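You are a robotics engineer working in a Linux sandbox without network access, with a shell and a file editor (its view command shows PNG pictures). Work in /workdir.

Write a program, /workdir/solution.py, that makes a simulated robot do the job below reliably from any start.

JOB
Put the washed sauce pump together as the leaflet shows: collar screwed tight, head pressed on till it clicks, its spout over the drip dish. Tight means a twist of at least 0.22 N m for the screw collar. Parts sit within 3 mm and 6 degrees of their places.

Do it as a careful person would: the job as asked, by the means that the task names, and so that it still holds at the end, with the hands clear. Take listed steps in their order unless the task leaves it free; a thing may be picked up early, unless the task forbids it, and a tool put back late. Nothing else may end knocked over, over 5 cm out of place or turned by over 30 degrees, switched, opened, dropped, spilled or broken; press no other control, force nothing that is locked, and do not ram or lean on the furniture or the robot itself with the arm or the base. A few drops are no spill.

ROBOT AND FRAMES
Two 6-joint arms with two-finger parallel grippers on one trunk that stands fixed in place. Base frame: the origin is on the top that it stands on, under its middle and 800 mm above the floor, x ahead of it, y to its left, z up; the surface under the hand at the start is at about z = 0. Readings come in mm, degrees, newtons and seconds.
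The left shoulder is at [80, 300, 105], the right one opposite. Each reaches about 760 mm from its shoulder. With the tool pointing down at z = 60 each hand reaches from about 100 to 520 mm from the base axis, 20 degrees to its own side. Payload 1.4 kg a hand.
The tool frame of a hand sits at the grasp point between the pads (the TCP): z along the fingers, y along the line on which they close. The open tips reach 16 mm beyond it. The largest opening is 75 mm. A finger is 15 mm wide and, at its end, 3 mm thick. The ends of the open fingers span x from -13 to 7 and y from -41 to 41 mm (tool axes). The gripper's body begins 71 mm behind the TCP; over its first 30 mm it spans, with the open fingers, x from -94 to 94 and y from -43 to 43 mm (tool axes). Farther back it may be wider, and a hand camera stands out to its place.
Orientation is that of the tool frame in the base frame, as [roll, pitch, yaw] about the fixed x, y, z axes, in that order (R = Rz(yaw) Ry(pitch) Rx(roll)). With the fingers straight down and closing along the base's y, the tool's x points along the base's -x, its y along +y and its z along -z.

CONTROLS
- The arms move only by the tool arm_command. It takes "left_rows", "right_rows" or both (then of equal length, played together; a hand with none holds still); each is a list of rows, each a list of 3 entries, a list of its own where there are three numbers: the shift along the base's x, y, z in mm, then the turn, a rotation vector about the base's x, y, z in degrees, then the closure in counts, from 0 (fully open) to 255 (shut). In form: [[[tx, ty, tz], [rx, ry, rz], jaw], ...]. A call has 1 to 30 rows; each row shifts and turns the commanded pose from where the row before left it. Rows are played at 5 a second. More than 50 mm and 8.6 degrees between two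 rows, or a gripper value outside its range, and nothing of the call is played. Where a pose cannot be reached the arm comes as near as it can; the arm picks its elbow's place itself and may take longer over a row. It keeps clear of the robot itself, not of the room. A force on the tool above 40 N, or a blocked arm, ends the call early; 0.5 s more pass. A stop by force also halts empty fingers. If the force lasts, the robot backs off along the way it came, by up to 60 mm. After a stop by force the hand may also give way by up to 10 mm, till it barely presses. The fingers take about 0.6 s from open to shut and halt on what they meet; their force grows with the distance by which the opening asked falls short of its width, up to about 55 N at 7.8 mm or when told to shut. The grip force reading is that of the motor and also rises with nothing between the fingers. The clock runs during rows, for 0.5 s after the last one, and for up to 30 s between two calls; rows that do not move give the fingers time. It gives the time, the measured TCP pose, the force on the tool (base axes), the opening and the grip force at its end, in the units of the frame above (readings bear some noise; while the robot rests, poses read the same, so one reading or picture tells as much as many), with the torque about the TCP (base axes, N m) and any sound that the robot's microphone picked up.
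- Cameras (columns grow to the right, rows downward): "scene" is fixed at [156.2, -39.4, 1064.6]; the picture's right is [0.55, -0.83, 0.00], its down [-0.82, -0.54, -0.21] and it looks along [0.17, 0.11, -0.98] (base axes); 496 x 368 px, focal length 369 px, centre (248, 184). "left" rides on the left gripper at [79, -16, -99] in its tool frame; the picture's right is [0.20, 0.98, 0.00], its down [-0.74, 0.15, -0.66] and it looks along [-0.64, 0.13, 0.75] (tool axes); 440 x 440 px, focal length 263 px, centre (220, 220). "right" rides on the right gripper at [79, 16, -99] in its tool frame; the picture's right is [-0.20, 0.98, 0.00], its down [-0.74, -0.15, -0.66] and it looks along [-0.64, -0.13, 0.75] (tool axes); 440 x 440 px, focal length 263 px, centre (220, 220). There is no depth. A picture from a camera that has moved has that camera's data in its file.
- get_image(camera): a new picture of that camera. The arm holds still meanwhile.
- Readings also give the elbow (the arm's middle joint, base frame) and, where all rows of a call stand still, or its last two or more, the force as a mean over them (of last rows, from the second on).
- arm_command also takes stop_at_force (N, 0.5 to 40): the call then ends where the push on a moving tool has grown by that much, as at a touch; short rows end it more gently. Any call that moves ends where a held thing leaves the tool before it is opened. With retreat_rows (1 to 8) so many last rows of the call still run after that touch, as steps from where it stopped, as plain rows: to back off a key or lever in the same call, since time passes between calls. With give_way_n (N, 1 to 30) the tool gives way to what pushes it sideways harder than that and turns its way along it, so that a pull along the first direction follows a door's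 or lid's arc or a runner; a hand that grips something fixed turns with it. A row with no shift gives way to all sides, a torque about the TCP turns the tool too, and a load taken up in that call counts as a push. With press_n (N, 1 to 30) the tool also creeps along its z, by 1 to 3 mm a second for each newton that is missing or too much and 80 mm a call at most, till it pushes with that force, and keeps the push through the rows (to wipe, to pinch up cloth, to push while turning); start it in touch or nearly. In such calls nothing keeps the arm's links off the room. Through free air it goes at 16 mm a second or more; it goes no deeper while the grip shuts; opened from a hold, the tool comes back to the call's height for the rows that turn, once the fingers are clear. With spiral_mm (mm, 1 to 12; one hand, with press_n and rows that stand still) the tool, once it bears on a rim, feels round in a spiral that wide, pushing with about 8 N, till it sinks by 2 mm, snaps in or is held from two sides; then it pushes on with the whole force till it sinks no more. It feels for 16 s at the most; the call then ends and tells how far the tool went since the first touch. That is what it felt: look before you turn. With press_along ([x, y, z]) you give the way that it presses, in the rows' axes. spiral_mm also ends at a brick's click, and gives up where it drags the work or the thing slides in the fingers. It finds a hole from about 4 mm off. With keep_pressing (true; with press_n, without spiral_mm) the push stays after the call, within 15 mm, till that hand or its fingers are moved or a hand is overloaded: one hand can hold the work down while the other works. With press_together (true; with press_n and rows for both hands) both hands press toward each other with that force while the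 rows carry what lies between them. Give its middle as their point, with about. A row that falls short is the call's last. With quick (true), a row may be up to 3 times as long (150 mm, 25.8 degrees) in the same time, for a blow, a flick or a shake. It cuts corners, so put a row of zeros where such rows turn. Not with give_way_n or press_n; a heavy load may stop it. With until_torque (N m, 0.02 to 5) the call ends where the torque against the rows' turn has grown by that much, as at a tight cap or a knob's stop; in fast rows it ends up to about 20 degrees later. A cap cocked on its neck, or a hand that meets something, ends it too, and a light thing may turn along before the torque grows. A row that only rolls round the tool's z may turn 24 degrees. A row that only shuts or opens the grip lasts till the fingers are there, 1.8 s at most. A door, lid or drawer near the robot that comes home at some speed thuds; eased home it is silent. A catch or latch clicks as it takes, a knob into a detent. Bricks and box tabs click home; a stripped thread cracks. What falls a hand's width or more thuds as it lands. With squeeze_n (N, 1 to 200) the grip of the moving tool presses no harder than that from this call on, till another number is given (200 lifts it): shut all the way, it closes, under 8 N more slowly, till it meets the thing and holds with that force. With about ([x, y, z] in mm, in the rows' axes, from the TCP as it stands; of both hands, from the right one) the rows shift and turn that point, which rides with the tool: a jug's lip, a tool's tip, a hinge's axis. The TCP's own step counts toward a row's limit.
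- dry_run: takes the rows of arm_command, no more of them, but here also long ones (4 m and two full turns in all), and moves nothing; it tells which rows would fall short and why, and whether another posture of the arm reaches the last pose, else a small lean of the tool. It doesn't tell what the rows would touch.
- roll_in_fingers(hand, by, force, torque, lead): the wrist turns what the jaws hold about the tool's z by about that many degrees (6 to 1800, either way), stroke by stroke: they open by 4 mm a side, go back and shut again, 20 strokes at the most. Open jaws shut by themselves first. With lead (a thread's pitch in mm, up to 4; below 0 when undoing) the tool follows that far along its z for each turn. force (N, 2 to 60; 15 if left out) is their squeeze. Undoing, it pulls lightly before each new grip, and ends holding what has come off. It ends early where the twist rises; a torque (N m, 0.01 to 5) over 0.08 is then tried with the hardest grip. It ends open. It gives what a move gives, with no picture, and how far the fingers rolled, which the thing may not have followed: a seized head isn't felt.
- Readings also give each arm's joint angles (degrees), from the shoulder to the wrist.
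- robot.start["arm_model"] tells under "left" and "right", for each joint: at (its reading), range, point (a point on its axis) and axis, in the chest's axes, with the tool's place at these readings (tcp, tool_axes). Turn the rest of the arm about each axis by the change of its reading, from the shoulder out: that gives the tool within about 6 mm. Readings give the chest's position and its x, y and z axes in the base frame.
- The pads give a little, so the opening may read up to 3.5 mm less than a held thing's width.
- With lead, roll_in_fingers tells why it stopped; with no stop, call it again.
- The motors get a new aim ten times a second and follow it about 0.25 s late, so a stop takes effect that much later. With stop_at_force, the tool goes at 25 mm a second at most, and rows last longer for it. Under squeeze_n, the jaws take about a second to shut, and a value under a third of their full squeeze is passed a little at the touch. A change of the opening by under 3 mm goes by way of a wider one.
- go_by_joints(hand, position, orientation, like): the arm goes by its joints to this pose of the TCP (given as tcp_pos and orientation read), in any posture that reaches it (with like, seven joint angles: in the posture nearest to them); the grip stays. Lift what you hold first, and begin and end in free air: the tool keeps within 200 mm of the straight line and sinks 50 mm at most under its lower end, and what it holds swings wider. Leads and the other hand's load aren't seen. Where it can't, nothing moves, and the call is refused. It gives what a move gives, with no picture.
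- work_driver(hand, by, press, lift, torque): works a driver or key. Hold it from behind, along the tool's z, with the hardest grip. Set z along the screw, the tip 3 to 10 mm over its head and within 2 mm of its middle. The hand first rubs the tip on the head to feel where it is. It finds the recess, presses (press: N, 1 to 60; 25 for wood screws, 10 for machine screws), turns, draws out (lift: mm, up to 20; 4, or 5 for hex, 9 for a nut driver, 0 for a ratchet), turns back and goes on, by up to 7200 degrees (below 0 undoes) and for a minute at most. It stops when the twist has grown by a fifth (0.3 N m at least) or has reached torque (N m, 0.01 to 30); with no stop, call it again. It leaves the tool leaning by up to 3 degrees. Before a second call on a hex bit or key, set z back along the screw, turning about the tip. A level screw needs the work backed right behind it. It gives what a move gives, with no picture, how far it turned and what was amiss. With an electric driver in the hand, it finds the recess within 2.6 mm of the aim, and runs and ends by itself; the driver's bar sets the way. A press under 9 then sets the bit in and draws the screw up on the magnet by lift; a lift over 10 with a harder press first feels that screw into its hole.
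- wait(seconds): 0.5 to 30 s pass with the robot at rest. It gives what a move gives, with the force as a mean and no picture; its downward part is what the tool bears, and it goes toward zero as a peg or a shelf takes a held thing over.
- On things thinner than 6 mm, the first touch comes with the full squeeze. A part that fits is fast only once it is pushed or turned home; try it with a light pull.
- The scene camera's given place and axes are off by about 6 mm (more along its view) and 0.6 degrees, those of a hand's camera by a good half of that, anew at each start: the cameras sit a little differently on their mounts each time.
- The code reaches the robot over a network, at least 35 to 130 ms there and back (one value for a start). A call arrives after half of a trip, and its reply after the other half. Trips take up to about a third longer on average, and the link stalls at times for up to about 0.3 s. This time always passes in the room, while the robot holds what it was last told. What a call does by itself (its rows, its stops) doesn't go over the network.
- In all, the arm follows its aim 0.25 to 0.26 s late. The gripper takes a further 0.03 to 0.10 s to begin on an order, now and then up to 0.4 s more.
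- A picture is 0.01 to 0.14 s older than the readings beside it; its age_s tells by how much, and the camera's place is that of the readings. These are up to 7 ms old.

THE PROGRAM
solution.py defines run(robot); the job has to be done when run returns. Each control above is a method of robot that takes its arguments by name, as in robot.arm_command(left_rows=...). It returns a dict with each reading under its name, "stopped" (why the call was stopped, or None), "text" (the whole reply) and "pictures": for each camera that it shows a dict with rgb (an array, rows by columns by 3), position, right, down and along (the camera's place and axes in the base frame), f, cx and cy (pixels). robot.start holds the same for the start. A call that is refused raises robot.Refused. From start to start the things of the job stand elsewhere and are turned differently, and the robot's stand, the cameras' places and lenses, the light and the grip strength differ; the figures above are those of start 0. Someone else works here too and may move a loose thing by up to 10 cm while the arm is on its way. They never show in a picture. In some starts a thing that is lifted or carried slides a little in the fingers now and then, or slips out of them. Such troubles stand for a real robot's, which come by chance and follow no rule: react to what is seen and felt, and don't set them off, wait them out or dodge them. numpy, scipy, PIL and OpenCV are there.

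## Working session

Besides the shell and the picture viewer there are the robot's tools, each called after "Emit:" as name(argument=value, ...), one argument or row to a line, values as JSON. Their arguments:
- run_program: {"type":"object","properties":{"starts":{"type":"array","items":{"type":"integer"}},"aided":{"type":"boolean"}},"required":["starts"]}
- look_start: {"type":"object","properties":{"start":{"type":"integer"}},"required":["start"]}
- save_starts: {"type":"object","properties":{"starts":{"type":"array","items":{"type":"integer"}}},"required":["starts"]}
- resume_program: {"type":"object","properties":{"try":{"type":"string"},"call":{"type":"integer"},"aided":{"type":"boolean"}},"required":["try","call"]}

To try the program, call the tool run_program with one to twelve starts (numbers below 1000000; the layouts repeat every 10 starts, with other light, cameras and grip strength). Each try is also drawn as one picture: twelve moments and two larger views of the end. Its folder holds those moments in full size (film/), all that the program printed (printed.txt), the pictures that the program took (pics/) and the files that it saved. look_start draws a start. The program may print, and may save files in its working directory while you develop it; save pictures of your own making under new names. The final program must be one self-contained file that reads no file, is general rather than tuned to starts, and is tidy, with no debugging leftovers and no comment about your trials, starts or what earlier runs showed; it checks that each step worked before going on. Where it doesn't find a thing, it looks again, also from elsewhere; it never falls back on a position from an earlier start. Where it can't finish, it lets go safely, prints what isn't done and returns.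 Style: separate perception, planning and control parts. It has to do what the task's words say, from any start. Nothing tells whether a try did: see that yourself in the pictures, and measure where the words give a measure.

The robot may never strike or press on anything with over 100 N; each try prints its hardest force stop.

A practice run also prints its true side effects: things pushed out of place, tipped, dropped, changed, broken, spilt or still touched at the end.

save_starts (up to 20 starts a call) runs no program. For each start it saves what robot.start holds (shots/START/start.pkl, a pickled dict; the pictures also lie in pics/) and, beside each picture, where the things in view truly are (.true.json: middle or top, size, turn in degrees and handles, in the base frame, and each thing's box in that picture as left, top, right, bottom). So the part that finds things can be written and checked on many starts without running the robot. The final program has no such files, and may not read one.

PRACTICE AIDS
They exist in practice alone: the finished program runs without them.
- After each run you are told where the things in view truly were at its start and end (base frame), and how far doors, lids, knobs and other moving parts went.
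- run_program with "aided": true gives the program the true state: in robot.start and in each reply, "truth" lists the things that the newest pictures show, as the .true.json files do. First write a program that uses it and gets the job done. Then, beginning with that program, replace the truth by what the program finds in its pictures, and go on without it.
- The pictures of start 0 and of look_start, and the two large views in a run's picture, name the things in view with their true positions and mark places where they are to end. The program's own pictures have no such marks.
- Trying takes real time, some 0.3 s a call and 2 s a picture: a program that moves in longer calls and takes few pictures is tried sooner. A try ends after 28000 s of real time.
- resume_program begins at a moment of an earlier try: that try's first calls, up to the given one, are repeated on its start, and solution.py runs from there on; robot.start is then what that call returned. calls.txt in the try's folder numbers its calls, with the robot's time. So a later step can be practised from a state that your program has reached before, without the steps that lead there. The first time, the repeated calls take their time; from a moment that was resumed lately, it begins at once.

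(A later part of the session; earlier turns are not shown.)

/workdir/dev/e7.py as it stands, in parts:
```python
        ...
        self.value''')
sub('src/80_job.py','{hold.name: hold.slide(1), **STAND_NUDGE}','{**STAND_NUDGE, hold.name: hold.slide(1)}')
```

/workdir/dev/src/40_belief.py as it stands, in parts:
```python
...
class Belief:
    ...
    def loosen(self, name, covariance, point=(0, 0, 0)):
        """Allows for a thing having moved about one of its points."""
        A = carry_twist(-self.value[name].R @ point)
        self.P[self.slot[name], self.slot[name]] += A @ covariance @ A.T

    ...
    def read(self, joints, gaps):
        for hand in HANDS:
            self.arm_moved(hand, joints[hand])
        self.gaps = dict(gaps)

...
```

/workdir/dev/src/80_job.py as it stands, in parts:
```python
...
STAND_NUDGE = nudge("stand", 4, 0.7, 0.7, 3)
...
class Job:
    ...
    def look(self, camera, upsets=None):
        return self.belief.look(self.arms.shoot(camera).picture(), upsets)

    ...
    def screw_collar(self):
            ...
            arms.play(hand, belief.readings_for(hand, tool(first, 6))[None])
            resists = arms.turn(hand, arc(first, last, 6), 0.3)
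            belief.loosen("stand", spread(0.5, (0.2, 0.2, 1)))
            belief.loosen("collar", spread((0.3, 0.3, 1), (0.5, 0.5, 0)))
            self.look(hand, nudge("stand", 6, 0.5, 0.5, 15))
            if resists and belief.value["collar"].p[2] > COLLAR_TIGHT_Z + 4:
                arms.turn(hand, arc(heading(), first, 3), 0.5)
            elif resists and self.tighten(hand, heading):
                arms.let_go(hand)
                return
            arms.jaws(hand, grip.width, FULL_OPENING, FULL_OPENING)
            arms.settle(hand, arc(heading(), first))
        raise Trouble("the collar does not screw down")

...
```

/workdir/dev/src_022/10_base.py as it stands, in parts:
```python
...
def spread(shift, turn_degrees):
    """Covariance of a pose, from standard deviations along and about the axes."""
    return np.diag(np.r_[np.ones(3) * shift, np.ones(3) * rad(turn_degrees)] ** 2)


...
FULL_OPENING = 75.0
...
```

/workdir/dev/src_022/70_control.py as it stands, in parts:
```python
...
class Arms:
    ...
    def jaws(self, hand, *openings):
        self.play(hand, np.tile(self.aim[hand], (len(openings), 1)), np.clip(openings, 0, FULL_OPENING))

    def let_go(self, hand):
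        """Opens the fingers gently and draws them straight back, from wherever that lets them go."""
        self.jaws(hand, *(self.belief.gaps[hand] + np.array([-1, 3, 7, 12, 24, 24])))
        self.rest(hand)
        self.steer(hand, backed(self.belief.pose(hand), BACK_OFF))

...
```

```bash
cd /workdir/dev; cat src/30_picture.py; cat src/70_control.py
```

```text
# =====================================================================================
# Perception: edges in pictures
# =====================================================================================

PACKING = np.float32(200)


def packed(image):
    """The image in half the memory."""
    return np.round(image * PACKING).astype(np.int16)


def sample(image, pixels):
    """The values of an image, packed or not, at pixel positions of shape (a, b, 2)."""
    values = cv2.remap(image, np.ascontiguousarray(pixels, np.float32), None, cv2.INTER_LINEAR)
    return values / PACKING if image.dtype == np.int16 else values


def doubled(normals):
    """Directions with their angle doubled, so that both senses of an edge count the same."""
    return np.stack([normals[..., 0] ** 2 - normals[..., 1] ** 2, 2 * normals[..., 0] * normals[..., 1]], -1)


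def signature(normals, bright_left):
    """What a picture's field of edges holds where an edge with these normals lies."""
    sided = 0.5 * bright_left[:, None]
    return np.hstack([(1 - sided) * doubled(normals), -sided * normals]).astype(np.float32)


def blueness(rgb):
    """About 0.4 on the board, 0 on anything grey and below -0.4 on red, whatever the colour cast."""
    red, green, blue = cv2.GaussianBlur(rgb.astype(np.float32), (0, 0), 0.7).transpose(2, 0, 1)
    tint = (green + blue - 2 * red) / (green + blue + 30)
    return tint - np.median(tint[np.abs(tint) < 0.18])


@dataclass
class Shot:
    """A picture as it came, with the arms' readings at the time."""
    camera: str
    data: dict
    joints: dict
    gaps: dict

    def picture(self):
        return Picture(self.camera, self.data, self.data["rgb"])

    def board_picture(self):
        """A picture in which nothing shows but the board's blue."""
        blue = np.clip(blueness(self.data["rgb"]) / 0.14 - 1, 0, 1)
        return Picture(self.camera, self.data, np.dstack([60 + 120 * blue] * 3))


class Picture:
    """A camera's picture, with what is needed to find edges in it."""

    def __init__(self, camera, data, rgb):
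        self.camera, self.rgb, self.f = camera, rgb, data["f"]
        self.centre = np.array([data["cx"], data["cy"]]) - 0.5
        vivid = np.clip(3 * rgb.astype(np.float32) - 2 * rgb.mean(-1, np.float32, keepdims=True), 0, 400)
        tone = cv2.GaussianBlur((vivid / 255) ** 0.6 * 255, (0, 0), 0.7)
        gx, gy = (cv2.Sobel(tone, cv2.CV_32F, *d, scale=1 / 8) for d in ((1, 0), (0, 1)))
        xx, yy, xy = (gx ** 2).mean(-1), (gy ** 2).mean(-1), (gx * gy).mean(-1)
        strength = np.sqrt((xx + yy + np.hypot(xx - yy, 2 * xy)) / 2)
        self.faint = float(np.clip(2.2 * np.percentile(strength, 20), 1.2, 4.0))
        angle = np.arctan2(2 * xy, xx - yy) / 2
        across = np.dstack([np.cos(angle), np.sin(angle)])
        grid = np.indices(strength.shape, np.float32)[::-1].transpose(1, 2, 0)
        crest = (strength >= sample(strength, grid + across)) & (strength > sample(strength, grid - across))
        weight = crest * strength ** 2 / (strength ** 2 + (1.6 * self.faint) ** 2)
        brighter = across * np.sign(across[..., 0] * gx.sum(-1) + across[..., 1] * gy.sum(-1))[..., None]
        self.gx, self.gy = packed(gx), packed(gy)
        self.crests = packed(np.dstack([doubled(across), brighter]) * weight[..., None])

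    def likeness(self, look):
        """How much each pixel has of one of the looks that tell the things apart, from 0 to 1."""
        blue, grey = blueness(self.rgb), self.rgb.mean(-1, np.float32)
        light, plain = grey / np.percentile(grey, 95), np.clip(2 - np.abs(blue) / 0.13, 0, 1)
        glint = cv2.morphologyEx(light, cv2.MORPH_TOPHAT, np.ones((5, 5), np.uint8))
        return {"plain": plain, "red": np.clip(-blue / 0.25 - 1, 0, 1),
                "dark": plain * np.clip(3 - light / 0.2, 0, 1), "white": plain * np.clip(light / 0.2 - 2, 0, 1),
                "glinting": np.clip(cv2.GaussianBlur(glint * plain, (0, 0), 1.8) / 0.07, 0, 1)}[look]

    @lru_cache(maxsize=6)
    def field(self, blur):
        """Thin edges, as doubled directions and as directions to their brighter side, smeared to peak at about 1."""
        return cv2.GaussianBlur(self.crests * np.float32(2.4 * blur / PACKING), (0, 0), blur)

    def project(self, local):
        """Pixels of points in the camera's frame."""
        return local[..., :2] / np.maximum(local[..., 2:], 1) * self.f + self.centre

    def inside(self, local, border=3):
        height, width = self.rgb.shape[:2]
        pixels = self.project(local)
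        return (local[..., 2] > 25) & (pixels > border).all(-1) & (pixels < (width - border, height - border)).all(-1)

    def normals(self, local, tangents):
        along = unit(self.project(local + 0.1 * tangents) - self.project(local))
        return np.stack([-along[..., 1], along[..., 0]], -1)

    def nearest_edges(self, pixels, normals, bright_left, reach):
        """How far along each normal the best edge lies, and whether there is one."""
        steps = np.arange(-reach - 0.5, reach + 0.6, 0.5)
        track = pixels[:, None] + normals[:, None] * steps[:, None]
        gx, gy = sample(self.gx, track), sample(self.gy, track)
        nx, ny = normals[:, :1, None], normals[:, 1:, None]
        rise = gx * nx + gy * ny
        across, along = np.sqrt((rise ** 2).mean(-1)), np.sqrt(((gy * nx - gx * ny) ** 2).mean(-1))
        before, here, after = across[:, :-2], across[:, 1:-1], across[:, 2:]
        peak = (here >= before) & (here > after) & (here > self.faint) & (here > 1.8 * along[:, 1:-1])
        peak &= ~bright_left[:, None] | (rise[:, 1:-1].sum(-1) < 0)
        merit = peak * np.sqrt(np.minimum(here, 12)) * np.exp(-0.5 * (steps[1:-1] / (0.6 * reach)) ** 2)
        best = np.arange(len(pixels)), merit.argmax(1)
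        bend = np.minimum(before[best] - 2 * here[best] + after[best], -1e-6)
        found = merit[best] > 0
        return found * (steps[1:-1][best[1]] + 0.25 * (before[best] - after[best]) / bend), found


@dataclass
class Match:
    """How a thing lies in a picture, as a twist from where it was expected."""
    twist: np.ndarray
    information: np.ndarray
    pull: np.ndarray
    support: float
    pinned: float
    count: int

    def surpasses(self, support):
        """Whether more of the outline fits than chance would add to that share."""
        return self.support > support + 1.5 / self.count ** 0.8


class Outline:
    """The edge points of a thing that a camera should see. Twists turn them about `pivot`, else about its origin."""

    def __init__(self, picture, camera, shape, pose, blockers, pivot=None):
        self.picture, self.camera, self.pivot = picture, camera, pose.p if pivot is None else pivot
        eye = pose.local(camera.p)
        points, tangents, edge, bright_left = shape.outline(eye)
        local = camera.local(pose(points))
        way = np.cumsum(np.minimum(norm(np.diff(picture.project(local), axis=0, prepend=0), axis=1), 1.5))
        seen = (np.diff(way // 1.5, prepend=-1) > 0) & picture.inside(local) & ~shape.hides(points, eye, -0.4)
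        for other, at, margin in blockers:
            if seen.any():
                seen[seen] = ~other.hides(at.local(pose(points[seen])), at.local(camera.p), margin)
        self.points, self.tangents = pose(points[seen]) - self.pivot, tangents[seen] @ pose.R.T
        self.edge, self.bright_left = edge[seen], bright_left[seen]

    def __len__(self):
        return len(self.points)

    def place(self, twist):
        """Pixels, normals and depths, and how the pixels move with a further twist."""
        pose = Pose(self.pivot).nudged(twist)
        arm = self.points @ pose.R.T
        local = self.camera.local(arm + pose.p)
        normals = self.picture.normals(local, self.tangents @ pose.R.T @ self.camera.R)
        depth = np.maximum(local[:, 2], 1)
        slope = np.concatenate([np.broadcast_to(np.eye(2), (len(arm), 2, 2)),
                                -local[:, :2, None] / depth[:, None, None]], 2)
        slope = slope @ self.camera.R.T * (self.picture.f / depth)[:, None, None]
        motion = np.concatenate([slope, np.cross(arm[:, None], slope)], 2)
        return self.picture.project(local), normals, depth, motion

    def edges(self, twist, reach):
        """For each point: its normal, how it moves along it, how far off the picture's edge is, and its weight."""
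        pixels, normals, depth, motion = self.place(twist)
        offset, found = self.picture.nearest_edges(pixels, normals, self.bright_left, reach)
        sharing = np.minimum(np.bincount(self.edge)[self.edge], 14)
        trust = found / (0.5 ** 2 + sharing * (0.2 ** 2 + (0.15 * self.picture.f / depth) ** 2))
        return normals, np.einsum("ni,nij->nj", normals, motion), offset, trust


def search_twist(outlines, root):
    """The twist, within a spread of root @ root.T, that lays the outlines best on their pictures' edges."""
    stride = max(1, sum(map(len, outlines)) // (70 + 40 * len(outlines)))
    placed = [[values[::stride] for values in outline.place(np.zeros(6))] for outline in outlines]
    across = np.vstack([np.einsum("ni,nij->nj", normals, motion) for _, normals, _, motion in placed]) @ root
    _, sizes, modes = np.linalg.svd(across / np.sqrt(len(across)), full_matrices=False)
    modes, sizes = root @ modes[sizes > 0.5].T, sizes[sizes > 0.5]
    if not len(sizes):
        return np.zeros(6)
    random, count = np.random.default_rng(0), int(np.clip(12 * np.prod(np.maximum(sizes, 1)), 200, 4000))
    guesses = np.vstack([0 * sizes, 1.3 * random.standard_normal((count, len(sizes)))])
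    for blur, keep, step in ((2.5, 24, 1.5), (1.5, 10, 0.7), (0.9, 1, 0)):
        merit = -0.008 * (guesses ** 2).sum(1)
        for outline, (pixels, normals, _, motion) in zip(outlines, placed):
            moved = pixels[:, None] + (motion @ modes @ guesses.T).transpose(0, 2, 1)
            wanted = signature(normals, outline.bright_left[::stride])
            merit += np.einsum("nkc,nc->k", sample(outline.picture.field(blur), moved), wanted) / len(across)
        best = guesses[np.argsort(-merit)[:keep]]
        jitter = random.standard_normal((25 * keep, len(sizes))) * np.minimum(step / sizes, 0.7)
        guesses = np.vstack([best, np.repeat(best, 25, 0) + jitter])
    return modes @ best[0]


def fit_outlines(outlines, covariance, tolerance=0.9):
    """Lays one thing's outlines on their pictures' edges, given the spread of where the thing may be."""
    values, vectors = np.linalg.eigh(covariance)
    root = vectors * np.sqrt(np.maximum(values, 1e-12))
    twist = search_twist(outlines, root)
    for reach in (3.0, 2.0, 1.5 * tolerance / 0.9):
        normals, J, offset, trust = map(np.concatenate, zip(*(outline.edges(twist, reach) for outline in outlines)))
        wanted = offset + J @ twist
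        for _ in range(3):
            weight = trust / (1 + ((wanted - J @ twist) / (0.35 * reach)) ** 2)
            information, pull = J.T @ (J * weight[:, None]), J.T @ (weight * wanted)
            twist = root @ np.linalg.solve(np.eye(6) + root.T @ information @ root, root.T @ pull)
    good = (trust > 0) & (np.abs(wanted - J @ twist) < tolerance)
    pinned = np.linalg.eigvalsh(normals[good].T @ normals[good])[0]
    return Match(twist, information, pull, good.mean(), pinned, len(good))


# =====================================================================================
# Control: rows for the arms
# =====================================================================================

STICTION = rad([0.33, 0.5, -0.55, 0.5, 0.35, 0.33])
SETTLING = np.outer([0.8, -0.65, 0.5, -0.4, 0.3, -0.2, 0.1, 0], rad([0.7, 1, -1, 1, 1, 1]))
STIFFNESS = np.array([80.0, 80, 80, 10, 10, 10])


class Stopped(Trouble):
    """The robot ended a move early."""


def eased(count):
    """Shares of the way for about `count` rows that start and end gently."""
    steps = np.r_[0.5, np.ones(max(int(np.ceil(count - 1.2)), 0)), 0.5, 0.2]
    return np.cumsum(steps) / steps.sum()


def trembling(postures):
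    """The postures with a small tremor, which keeps the joints from sticking."""
    postures = np.vstack([postures, postures[-1], postures[-1], postures[-1]])
    sizes = 0.7 * (-1.0) ** np.arange(len(postures))
    sizes[-2:] *= (0.8, 0)
    return postures + np.outer(sizes, STICTION)


class Arms:
    """Moves the arms and keeps the belief's readings up to date."""

    def __init__(self, robot, belief):
        self.robot, self.belief, self.reply = robot, belief, robot.start
        self.aim, self.opening = copy.deepcopy(belief.joints), dict.fromkeys(HANDS, FULL_OPENING)
        self.last_moved, self.sounds = HANDS[0], ""

    def command(self, hand, rows, **options):
        """Sends one call. Gives the reason if it ends early."""
        try:
            reply = self.robot.arm_command(**{hand + "_rows": rows}, **options)
        except self.robot.Refused as refusal:
            return str(refusal)
        self.reply, self.last_moved = reply, hand
        self.sounds += str(reply.get("heard") or "")
        self.belief.read({hand: read_joints(reply, hand) for hand in HANDS},
                         {hand: reply[hand + "_finger_gap"] for hand in HANDS})
        return reply["stopped"] or next((reply[key] for key in reply if "out of reach" in key), None)

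    def shoot(self, camera):
        data = self.robot.get_image(camera=camera)["pictures"][camera]
        return Shot(camera, data, dict(self.belief.joints), dict(self.belief.gaps))

    def play(self, hand, postures, openings=None, **options):
        """Sends the postures as rows. Raises Stopped if the robot ends them early."""
        poses = forward(hand, np.vstack([self.aim[hand], postures]))
        openings = np.broadcast_to(self.opening[hand] if openings is None else openings, len(postures))
        steps = [poses[i + 1].twist_from(poses[i]) for i in range(len(postures))]
        if any(norm(step[:3]) > 49.5 or norm(step[3:]) > rad(8.55) for step in steps):
            raise NoWay(f"the {hand} arm cannot move that way")
        rows = [[step[:3].tolist(), np.degrees(step[3:]).tolist(), round(255 * (1 - opening / FULL_OPENING))]
                for step, opening in zip(steps, openings)]
        self.opening[hand] = float(openings[-1])
        for first in range(0, len(rows), 30):
            reason = self.command(hand, rows[first:first + 30], **options)
            if reason:
                self.rest(hand)
                raise Stopped(reason)
        self.aim[hand] = np.array(postures[-1])

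    def rest(self, hand):
        """Takes the posture that the arm has come to as the one that it was told."""
        self.aim[hand] = self.belief.joints[hand].copy()

    def settle(self, hand, postures, share=1.0):
        """Plays the postures and ends with a fading shake, which frees the joints.

        So much of what they are then still off is taken as lasting, and made up for from then on.
        """
        self.play(hand, np.vstack([postures, postures[-1] + SETTLING]))
        self.aim[hand] += share * (self.belief.joints[hand] - self.aim[hand])

    def travel(self, hand, goal, opening=None, floor=TRAVEL_Z):
        """Goes to the readings `goal` by a free way."""
        postures = [self.aim[hand]]
        for q in Room(self.belief, hand).route(goal, max(self.belief.gaps[hand], opening or 0), floor):
            poses = forward(hand, np.linspace(postures[-1], q, 11))
            steps = np.array([poses[i + 1].twist_from(poses[i]) for i in range(10)])
            count = 10 * max(norm(steps[:, :3], axis=1).max() / 36, norm(steps[:, 3:], axis=1).max() / rad(8),
                             np.abs(q - postures[-1]).max() / rad(80))
            postures += list(postures[-1] + np.outer(eased(count), q - postures[-1]))
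        self.play(hand, np.array(postures[1:] + [goal]), opening)

    def line(self, hand, tool, step):
        """Postures along the straight way to a true tool pose."""
        start = forward(hand, self.aim[hand])
        twist = forward(hand, self.belief.readings_for(hand, tool)).twist_from(start)
        shares = eased(max(norm(twist[:3]) / step, norm(twist[3:]) / rad(min(step, 6))))
        postures, margins = inverse(hand, Pose(start.p + np.outer(shares, twist[:3]),
                                               exp(np.outer(shares, twist[3:])) @ start.R))
        if margins.min() < rad(-2):
            raise NoWay(f"the {hand} hand cannot reach there")
        return postures

    def steer(self, hand, tool, share=1.0):
        """Goes straight to a pose in free air, as exactly as may be."""
        self.settle(hand, self.line(hand, tool, 10.0), share)

    def creep(self, hand, tool, step=2.5):
        """Goes slowly and straight, near things or in touch with them."""
        self.play(hand, trembling(self.line(hand, tool, step)))

    def correct(self, hand, tool):
        """Creeps on by most of what the tool is still off a pose; the rest of that is chance."""
        self.creep(hand, self.told(hand).moved(0.65 * (tool.p - self.belief.pose(hand).p)))

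    def turn(self, hand, postures, torque):
        """Plays postures that turn something. Tells whether it came to resist with that torque (N m)."""
        try:
            self.play(hand, postures, until_torque=torque)
        except Stopped as stop:
            if "torque" not in str(stop):
                raise
            return True
        return False

    def exerted(self, hand, point):
        """The force (N) of the hand as measured, and its torque (N m) about a point."""
        force, torque = (-np.array(self.reply[f"{hand}_wrist_{what}"]) for what in ("force", "torque"))
        return force, torque + np.cross(self.belief.pose(hand).p - point, force) / 1000

    def ease(self, hand, goal):
        """Takes the aim gently to other joint angles, while the hand holds on to something fixed."""
        start = self.aim[hand]
        step = forward(hand, goal).twist_from(forward(hand, start))
        shares = eased(max(norm(step[:3]) / 12, norm(step[3:]) / rad(3), 3))
        self.play(hand, np.vstack([trembling(start + np.outer(shares, goal - start)), goal, goal]))

    def bear(self, hand, point, force, torque=(0, 0, 0)):
        """Pushes and twists at a point of something fixed: the soft joints are aimed on by what is still missing.

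        Across the wanted directions, where much of the reading is friction, only half of that is made up for.
        """
        force, torque = ((missing + unit(wanted) * (unit(wanted) @ missing)) / 2 for wanted, missing in
                         zip(np.array([force, torque]), np.subtract((force, torque), self.exerted(hand, point))))
        points, axes, tool = chain(hand, self.belief.joints[hand])
        levers = np.cross(axes, tool(self.belief.pose(hand).local(point)) - points) / 1000
        self.ease(hand, self.aim[hand] + (levers @ force + axes @ torque) / STIFFNESS)

    def relax(self, hand):
        """Stops pushing and twisting."""
        self.ease(hand, self.belief.joints[hand])

    def told(self, hand):
        """The true tool pose that the arm is aiming at."""
        return self.belief.tool(hand, self.aim[hand])[0]

    def jaws(self, hand, *openings):
        self.play(hand, np.tile(self.aim[hand], (len(openings), 1)), np.clip(openings, 0, FULL_OPENING))

    def let_go(self, hand):
        """Opens the fingers gently and draws them straight back, from wherever that lets them go."""
        self.jaws(hand, *(self.belief.gaps[hand] + np.array([-1, 3, 7, 12, 24, 24])))
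        self.rest(hand)
        self.steer(hand, backed(self.belief.pose(hand), BACK_OFF))

    def park(self, hand, floor=TRAVEL_Z):
        if np.abs(self.aim[hand] - PARKED[hand]).max() > rad(3):
            self.travel(hand, PARKED[hand], floor=floor)

    def rise(self, hand):
        """Leaves the start pose upward, before anything is known of what lies around."""
        tool = forward(hand, self.aim[hand])
        high = inverse(hand, Pose(tool.p + 90 * UP, tool.R @ spin(1, rad(-20))))[0]
        self.play(hand, np.vstack([a + np.outer(eased(9), b - a)
                                   for a, b in ((self.aim[hand], high), (high, PARKED[hand]))]))
```

```bash
cd /workdir/dev; cat rb.py replay.py ob.py t.sh fakeall.sh ends.py; ls ../runs | tr '\n' ' '; df -h /workdir | tail -1; nproc; free -g | head -2
```

```text
from rp import *
def before(run,n):
    d,ups=pickle.load(open(f'/tmp/rep/{run}/b{n:03d}.pkl','rb'));B=Belief(d['joints'],Pose());vars(B).update(d)
    B.value={k:Pose(*v) if isinstance(v,tuple) else v for k,v in B.value.items()};return B,ups
"""replay.py RUN: runs the try's own program on its tape; saves the belief before each look to /tmp/rep/RUN/n.pkl."""
import sys,os,pickle,cv2,numpy as np,copy
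run=sys.argv[1];d='/workdir/runs/'+run;out='/tmp/rep/'+run;os.makedirs(out,exist_ok=True);os.chdir(out)
T=[];f=open(d+'/tape.pkl','rb')
while True:
    try:T.append(pickle.load(f))
    except EOFError:break
def full(n):
    r=dict(T[n][2]);r['pictures']={c:dict(p,rgb=np.ascontiguousarray(cv2.imread(f'{d}/raw/{n:03d}_{c}.png')[...,::-1])) if os.path.exists(f'{d}/raw/{n:03d}_{c}.png') else p for c,p in r['pictures'].items()};return r
class R:
    class Refused(Exception):pass
    def __init__(s):s.n=0;s.start=full(0)
    def __getattr__(s,name):
        def call(**k):
            s.n+=1
            if s.n>=len(T) or T[s.n][0]!=name: print('diverged at',s.n);os._exit(0)
            return full(s.n)
        return call
import types;M=types.ModuleType('sol');sys.modules['sol']=M;exec(open(d+'/solution.py').read(),M.__dict__)
look0=M.Belief.look
def look(B,pic,upsets=None):
    if M.Dev.job and B is M.Dev.job.belief and not M.Dev.quiet:
        pickle.dump((vars(B)|{'value':{k:(v.p,v.R) if isinstance(v,M.Pose) else v for k,v in B.value.items()}},upsets),open('%s/b%03d.pkl'%(out,M.Dev.job.robot.n),'wb'))
    return look0(B,pic,upsets)
M.Belief.look=look
M.run(R())
"""ob.py RUN-globs: per inserted part, how often the observer matched it, and the number of pecks."""
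import re,glob,sys
for g in sys.argv[1:]:
  for r in sorted(glob.glob('/workdir/runs/'+g)):
    try: L=open(r+'/trace.txt').read().splitlines()
    except OSError: continue
    out=[];cur=None
    for l in L:
        m=re.search(r'-> post_observer \[(\w+),(\w+)\] (\w+)',l)
        if m: cur=dict(own=m[1][0],obs=m[2][0],n=m[3][:4],y=0,no=0,un=0,p=0);out.append(cur);continue
        if cur is None: continue
        if re.search(r' (release|recover) ',l): cur=None;continue
        if '-> sink False' in l: cur['p']+=1
        m=re.search(r'look (\w) (.*)',l)
        if m and m[1]==cur['obs']:
            k=re.search(cur['n'].strip()+r':(\w)',m[2]);cur['un' if not k else 'no' if k[1]=='N' else 'y']+=1
    print(r[-11:],' | '.join('%s %s%d/%d/%d%s'%(c['n'],c['obs'] if c['obs']=='s' else '',c['y'],c['no'],c['un'],' P%d'%c['p'] if c['p'] else '') for c in out))
# t.sh RUN_START from to [width]
awk -v a=$2 -v b=$3 '$1>=a && $1<=b' /workdir/runs/$1/trace.txt | grep -v "truth\|-> release\|plan_view\|-> bring\|-> post_\| post_obs" | sed 's/^ *\([0-9]*\) *[0-9]* */\1 /; s/ T ([^)]*)//' | cut -c1-${4:-150}
cd /workdir/dev; sh build.sh 0
for s in 0 2 4 6 8; do python3 fake.py $s; done > /tmp/a0 2>&1 & for s in 1 3 5 7 9; do python3 fake.py $s; done > /tmp/a1 2>&1; wait; cat /tmp/a0 /tmp/a1 | tr '\n' '|'; echo
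for s in 0 1 2 3 4 5 6 7 8 9; do echo $s $(grep -h "plan_transfer \[\|fit \|!!\|post_observer \[.*scene" /tmp/fake$s/trace.txt | cut -c9- | sed 's/-> plan_transfer//; s/,None//; s/[0-9.]*s$//; s/,(.*\]/ SPOT]/; s/fit //;s/left/L/;s/right/R/;s/ w[0-9]* b[0-9]*//; s/-> post_ob.*/NOOBS/;s/ lean/ /' | uniq); done
"""ends.py: reads 'start stand(x y z yaw) lid piston dish collar head' lines and prints offsets in the stand's frame."""
import sys,numpy as np
for l in sys.stdin:
    v=[float(x) for x in l.split()];s,(st,lid,dish,col,head)=v[0],np.reshape(v[1:],(5,4));a=np.radians(st[3]);R=np.array([[np.cos(a),-np.sin(a),0],[np.sin(a),np.cos(a),0],[0,0,1]])
    f=lambda p,q,o:np.round((p[:3]-q[:3])@R-o,1)
    print(int(s),'lid',f(lid,st,(0,32,56)),'dish',f(dish,st,(0,-52.4,-32)),'collar',f(col,lid,(0,0,12)),'head',f(head,lid,(0,-33.5,65)),'turn',(head[3]-st[3]+180)%360-180)
002_start1 003_start8 004_start15 004_start3 004_start8 005_start8 006_start15 006_start3 007_start1 007_start2 007_start3 007_start4 007_start5 007_start7 007_start8 007_start9 008_start8 009_start0 009_start1 009_start10 009_start16 009_start2 009_start3 009_start4 009_start5 009_start6 009_start7 009_start8 009_start9 010_start20 010_start21 010_start22 010_start23 010_start24 010_start25 010_start26 010_start27 010_start28 010_start29 011_start3 012_start30 012_start31 012_start32 012_start34 012_start35 012_start36 012_start38 012_start39 013_start40 013_start41 013_start42 013_start43 013_start44 013_start45 013_start46 013_start47 013_start48 013_start49 014_start46 015_start46 016_start50 016_start51 016_start52 016_start53 016_start54 016_start55 016_start56 016_start57 016_start58 016_start59 017_start60 017_start61 017_start62 017_start63 017_start64 017_start65 017_start66 017_start67 017_start68 017_start69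 018_start60 019_start60 020_start60 021_start60 022_start60 022_start63 022_start64 022_start65 023_start70 023_start71 023_start72 023_start73 023_start74 023_start75 023_start76 023_start77 023_start78 023_start79 024_start76 025_start63 026_start63 /dev/vda        252G  8.3G   73G  11% /
2
               total        used        free      shared  buff/cache   available
Mem:               3           0           3           0           0           3
```

```bash
cd /workdir/dev; grep -n "screw_collar" -A400 ../runs/022_start63/trace.txt | grep -v " \. " | cut -c1-190 | head -90
```

```text
564:286  605 screw_collar
565-286  605  fit collar
566-286  605    truth stand [355.0, -119.0, 98.0] -25.0 0 belief off (-1.7 -1.6 1.5) rel (353.2 -120.4 49.5)(0.2 0.2)-25
567-286  605    truth lid [368.0, -90.0, 154.0] 155.0 0 belief off (-0.5 -1.6 0.3) rel (0.5 32.4 90.2)(-0.2 -0.3)-1
568-286  605    truth barrel [368.0, -91.0, 127.0] 49.0 0 belief off (-0.6 -1.4 0.7) rel (0.1 -0.9 -56.1)(-0.2 0.2)-0
569-286  605    truth ball [369.0, -91.0, 94.0] 19.0 3
570-286  605    truth spring [368.0, -92.0, 123.0] 31.0 0
571-286  605    truth piston [369.0, -92.0, 181.0] -60.0 0 belief off (-0.9 -0.6 0.3) rel (0.1 0.0 60.1)(0.3 0.6)-0
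572-286  605    truth dish [334.0, -166.0, 66.0] -24.0 0 belief off (-2.6 -3.1 -0.0) rel (0.7 -53.4 6.6)(-0.3 -0.6)0
573-286  605    truth collar [368.0, -90.0, 175.0] -7.0 0 belief off (-0.4 -1.6 1.0) rel (-0.1 0.0 26.1)(0.0 0.8)20
574-286  605    truth head [329.0, 222.0, 80.0] -6.0 1 belief off (1.1 -1.5 0.5) rel (334.2 254.2 64.9)(1.3 -1.4)-6
575-286  605    truth board [344.0, 155.0, 66.0] -96.0 0 belief off (0.8 -0.7 0.1) rel (344.8 154.3 48.1)(0.1 0.1)-96
576-286  605  plan_strokes .
577-286  605  -> plan_strokes [right,-0.63,2.09,0.00] 0.1s
580-289  614  look r boar:0.69/68 stan:0.76/68 lid:0.79/87 head:NO coll:0.83/94
585-294  624  look r lid:0.91/82 dish:0.76/51 coll:0.75/65
591-300  639  look r lid:0.87/83 dish:0.78/49 coll:0.80/65~(-0.1 0.1 -1.1 0.3)
597-306  654  look r lid:0.86/81 dish:0.76/50 coll:0.80/66
603-312  668  look r lid:0.72/79 dish:0.72/53 coll:0.80/66~(0.0 0.1 -1.1 0.1)
609-318  683  look r lid:0.85/78 dish:0.77/62 coll:0.89/62~(-0.0 0.1 -1.1 0.3)
615-324  697  look r lid:0.70/77 dish:0.80/59 pist:NO coll:0.76/62
621-330  712  look r lid:0.77/75 dish:0.78/63 pist:NO coll:0.79/61~(-0.1 0.1 -1.1 0.2)
627-336  727  look r stan:0.85/39 lid:0.77/73 dish:0.80/64 coll:0.73/62
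633-342  741  look r stan:0.76/37 lid:0.58/74 dish:0.79/58 pist:NO coll:0.82/61
639-348  754  look r boar:0.76/59 stan:NO lid:NO head:0.70/20 pist:NO coll:NO
640-348  754  tighten right .
642-349  757   bear (-0.05 0.08 -2.00) (-0.01 0.02 -0.44) => (1.30 -0.00 -1.50) (-0.07 0.39 -0.03)
644-350  759   bear (-0.05 0.08 -2.00) (-0.01 0.02 -0.44) => (1.20 -1.40 0.50) (-0.13 0.41 -0.09)
646-351  762   bear (-0.05 0.08 -2.00) (-0.01 0.02 -0.44) => (-0.30 -0.50 -3.80) (-0.13 0.43 -0.22)
648-352  764   bear (-0.05 0.08 -2.00) (-0.01 0.02 -0.44) => (-0.40 -0.00 -2.10) (-0.01 0.29 -0.30)
650-353  767   bear (-0.05 0.08 -2.00) (-0.01 0.02 -0.44) => (2.40 0.40 -0.70) (-0.11 0.38 -0.27)
652-354  770   bear (-0.05 0.08 -2.00) (-0.01 0.02 -0.44) => (2.30 0.50 -1.70) (-0.11 0.38 -0.26)
654-355  772   bear (-0.05 0.08 -2.00) (-0.01 0.02 -0.44) => (1.30 0.30 -1.20) (-0.12 0.37 -0.32)
656-356  775  -> tighten True 
659-358  781 fit head
660-358  781  plan_transfer head .
661-358  781  -> plan_transfer [right m14.1 w39 b4 lean-50,None] 0.2s
662-358  781  take head right m14.1 w39 b4 lean-50
664-360  786   look r boar:0.92/39 head:0.67/116
666-362  790   UPSET head (4.3 0.3 -0.2) (-0.1 -0.0 -2.7)
667-362  790   look r head:0.73/113~(4.6 0.5 -0.2 2.6)
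671-365  797  lift head 45.00
673-366  800  -> lift None head 
674-367  800  look r boar:0.97/36 head:0.54/102~(0.7 -0.3 -0.9 0.7)
675-367  800  insert head
676-367  800   bring head stand (0.0 32.0 152.0)(0.0 0.0)0 13 0 1
677-367  800    MISAIM -24
679-368  806   -> bring None head@(-1.8 1.4 30.9)(-0.4 0.0)0 
680-368  806   post_observer head@(-1.8 1.4 30.9)(-0.4 0.0)0 13 0
683-369  809   -> post_observer [right,left] head@(-1.8 1.3 30.8)(-0.5 0.1)0 
684-370  809   look r lid:0.72/39 head:0.66/100 pist:NO coll:NO
685-371  809   UPSET stand (-1.4 1.5 -0.4) (-1.0 -1.3 0.9)
686-371  809   look l lid:0.86/42 head:0.78/49 coll:0.82/82
687-371  809   enter head@(4.4 -2.7 31.7)(0.6 1.8)1 13 0 [right,left]
688-371  809    align head@(4.4 -2.7 31.7)(0.6 1.8)1 20.00 [right,left]
690-373  813     look r lid:0.81/43 head:0.60/99 pist:NO coll:0.67/70
691-374  813     look l lid:0.90/42 head:0.69/36 coll:0.85/79
694-376  820    -> align None head@(0.6 0.4 20.0)(0.2 -0.2)0 
695-376  820    sink head@(0.6 0.4 20.0)(0.2 -0.2)0 5 9
697-377  822    -> sink True head@(1.9 0.9 8.8)(0.6 -0.5)-0 
698-377  822   -> enter None head@(1.9 0.9 8.8)(0.6 -0.5)-0 
699-377  822   press_head head@(1.9 0.9 8.8)(0.6 -0.5)-0 [right,left]
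701-378  825    bear (-0.01 0.08 -5.00) => (-0.10 -0.10 -4.10) (0.03 0.00 -0.01)
703-379  828    bear (-0.01 0.15 -10.00) => (0.10 -0.20 -7.60) (0.01 -0.00 0.01)
705-380  830    bear (-0.02 0.21 -14.00) => (-1.20 -0.00 -12.70) (-0.02 0.01 0.03)
707-382  834    look r lid:0.93/43 head:0.67/99 pist:NO coll:0.65/95
708-383  834    look l lid:0.88/42 head:0.68/25 pist:NO coll:0.76/79
709-383  834   -> press_head None head@(0.6 -1.0 0.6)(-0.5 0.3)0 
710-383  834   release head@(0.6 -1.0 0.6)(-0.5 0.3)0
713-385  840   -> release None head 
714-386  840   look r lid:0.83/53 head:0.78/114~(0.5 -0.1 -1.0 0.4) pist:NO coll:0.81/94
715-387  840   look l lid:0.86/42 head:NO coll:0.80/79
716-387  840  -> insert None head 
717-387  840   truth stand [355.0, -119.0, 98.0] -25.0 0 belief off (-0.6 -1.8 1.7) rel (354.3 -120.2 49.7)(0.6 0.0)-25
718-387  840   truth lid [368.0, -90.0, 154.0] 155.0 0 belief off (0.6 -2.3 0.8) rel (0.5 32.3 90.3)(-0.3 -0.3)-1
719-387  840   truth barrel [368.0, -90.0, 127.0] 48.0 0 belief off (0.5 -2.9 1.2) rel (0.1 -0.8 -56.1)(-0.2 0.2)-0
720-387  840   truth ball [368.0, -90.0, 94.0] 9.0 21
721-387  840   truth spring [367.0, -90.0, 123.0] 29.0 0
722-387  840   truth piston [367.0, -90.0, 180.0] -64.0 0 belief off (1.9 -1.9 1.9) rel (0.4 -0.6 60.2)(-2.6 -1.0)0
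723-387  840   truth dish [334.0, -165.0, 66.0] -24.0 0 belief off (-1.5 -3.6 -0.6) rel (1.0 -52.9 6.2)(-0.1 -0.6)0
724-387  840   truth collar [368.0, -90.0, 166.0] -19.0 0 belief off (1.1 -2.1 0.8) rel (0.3 0.5 16.5)(-0.2 0.6)20
725-387  840   truth head [343.0, -113.0, 218.0] -47.0 3 belief off (1.6 -0.5 0.6) rel (0.7 34.1 151.9)(-0.5 0.7)-24
726-387  840   truth board [344.0, 155.0, 66.0] -96.0 0 belief off (0.8 -0.7 0.1) rel (344.8 154.3 48.1)(0.1 0.1)-96
727-387  840 aim_spout
728-387  840  fit head
729-387  840    truth stand [355.0, -119.0, 98.0] -25.0 0 belief off (-0.6 -1.8 1.7) rel (354.3 -120.2 49.7)(0.6 0.0)-25
730-387  840    truth lid [368.0, -90.0, 154.0] 155.0 0 belief off (0.6 -2.3 0.8) rel (0.5 32.3 90.3)(-0.3 -0.3)-1
731-387  840    truth barrel [368.0, -90.0, 127.0] 48.0 0 belief off (0.5 -2.9 1.2) rel (0.1 -0.8 -56.1)(-0.2 0.2)-0
732-387  840    truth ball [368.0, -90.0, 94.0] 9.0 21
733-387  840    truth spring [367.0, -90.0, 123.0] 29.0 0
```

```bash
cd /workdir/dev; python3 - <<'E'
from ed import *
p='src/80_job.py'
s=open(p).read()
a='''                arms.let_go(hand)
                return
            arms.jaws(hand, grip.width, FULL_OPENING, FULL_OPENING)'''
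b='''                arms.let_go(hand)
                belief.loosen("stand", spread(1, (1.2, 1.2, 2)))
                self.look(hand, STAND_NUDGE)
                return
            arms.jaws(hand, grip.width, FULL_OPENING, FULL_OPENING)'''
assert a in s
open(p,'w').write(s.replace(a,b))
E
cat rp.py; ls /tmp/rep; sh fakeall.sh
```

```text
"""Loads the shots of a full run from its tape."""
from tp import *
import glob
def shots_of(run):
    T=tape(run);o=[];last=T[0][2];truth={}
    def pic(n,c,r):
        im=cv2.imread(f"/workdir/runs/{run}/raw/{n:03d}_{c}.png") if os.path.exists(f"/workdir/runs/{run}/raw/{n:03d}_{c}.png") else None
        return dict(r["pictures"][c],rgb=None if im is None else np.ascontiguousarray(im[...,::-1]))
    for n,(name,k,r) in enumerate(T):
        if 'left_tcp_pos' in r: last=r
        for x in r.get('truth',[]):
            if x['name'] in TN: truth[TN[x['name']]]=x
        if name in('get_image','start'):
            for c in r['pictures']:
                s=Shot(c,pic(n,c,r),{h:read_joints(last,h) for h in HANDS},{h:last[h+'_finger_gap'] for h in HANDS});s.n=n;s.truth=dict(truth);o.append(s)
    return o
def fresh(shots):
    sc=[s for s in shots if s.camera=='scene'][0];B=Belief(sc.joints,given_camera(sc.data))
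    for s in shots[:3]:
        if s.camera in HANDS: B.see_fingers(s.picture())
    return B
def belief_at(run,n):
    d=pickle.load(open(glob.glob(f'/workdir/runs/{run}/ov/{n:03d}_*.pkl')[0],'rb'));B=Belief(d['joints'],Pose())
    for k in ('joints','gaps','slot','parent'): setattr(B,k,d[k])
    B.value={k:Pose(*v) if isinstance(v,tuple) else v for k,v in d['value'].items()};m=max(s.stop for s in B.slot.values());B.P=np.zeros((m,m));B.seen=d['seen'];return B
def errs(B):
    for h in HANDS:
        e=B.value[h];c=B.value[h+' camera'].twist_from(MOUNT[h])
        print('  ',h[0],'off',fmt(np.degrees(e[OFFSET])),'sag',fmt(np.degrees(e[SAG]),2),'base',fmt(e[BASE][:3]),fmt(np.degrees(e[BASE][3:])),'tip',fmt(e[TIP][:3]),'cam',fmt(c[:3]),fmt(np.degrees(c[3:])))
026_start63
0 t 515 pics 109 calls 272 cpu 23|2 t 545 pics 114 calls 289 cpu 30|4 t 501 pics 109 calls 272 cpu 22|6 t 537 pics 114 calls 289 cpu 30|8 t 493 pics 109 calls 269 cpu 27|1 t 537 pics 114 calls 287 cpu 33|3 t 533 pics 114 calls 288 cpu 30|5 t 547 pics 114 calls 290 cpu 30|7 t 533 pics 114 calls 289 cpu 26|9 t 536 pics 114 calls 289 cpu 32|
0 dish [L m13.8 -30] !! NoWay the R camera has no view of that NOOBS lid [L m11.0 -43] barrel [R m11.3 -70] ball [R m13.7 -24] spring [L m14.3 -43] piston [R m14.9 -30] collar [R m13.7 -24] collar head [L m14.0 -50] head
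1 dish [L m13.9 -10 SPOT] [R m14.1 -30] lid [L m14.5 -30] barrel [R m14.8 -36] ball [R m13.7 -24] spring [L m15.4 -30] piston [R m15.5 -30] collar [L m14.4 -30] !! NoWay the R camera has no view of that NOOBS collar head [R m11.6 -50] head
2 dish [L m14.4 -10 SPOT] [R m14.4 -30] lid [L m13.5 -43] barrel [R m13.2 -50] ball [R m13.8 -24] spring [R m15.8 -24] piston [R m14.9 -36] collar [R m14.1 -30] collar head [R m9.0 -50] head
3 dish [L m16.0 -10 SPOT] [R m14.4 -30] lid [L m14.3 -30] barrel [R m14.3 -43] ball [R m14.2 -24] spring [R m15.4 -30] piston [L m14.7 -43] collar [R m14.3 -30] collar head [R m14.0 -50] head
4 dish [L m13.6 -24] lid [L m14.2 -36] barrel [R m14.3 -43] ball [L m10.4 -36] spring [R m15.6 -24] piston [L m14.7 -43] collar [R m14.1 -30] collar head [L m12.1 -43] head
5 dish [L m14.6 -10 SPOT] [R m14.4 -30] lid [R m12.5 -36] barrel [R m14.8 -36] ball [R m13.3 -30] spring [L m12.7 -50] piston [R m15.5 -30] collar [R m14.0 -30] collar head [R m13.3 -36] head
6 dish [L m13.1 -10 SPOT] [R m14.4 -30] lid [R m14.5 -30] barrel [R m14.8 -36] ball [L m8.8 -43] spring [R m15.6 -24] piston [R m15.2 -36] collar [R m14.0 -30] collar head [R m14.6 -43] head
7 dish [L m15.3 -10 SPOT] [L m14.4 -30] lid [R m14.2 -36] barrel [R m14.8 -36] ball [R m13.9 -24] spring [R m15.8 -24] piston [L m13.0 -60] collar [R m14.5 -30] collar head [R m12.8 -50] head
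8 dish [L m9.5 -24] !! NoWay the R camera has no view of that NOOBS lid [L m14.5 -30] barrel [R m14.8 -36] ball [L m12.6 -36] spring [R m13.0 -50] piston [R m15.3 -30] collar [R m12.2 -36] collar head [R m14.7 -43] head
9 dish [R m12.5 -30 SPOT] [R m14.4 -30] lid [L m14.5 -30] barrel [R m14.8 -36] ball [L m11.5 -30] spring [R m15.4 -30] piston [R m15.2 -36] collar [L m13.8 -36] !! NoWay the R camera has no view of that NOOBS collar head [R m14.7 -43] head
```

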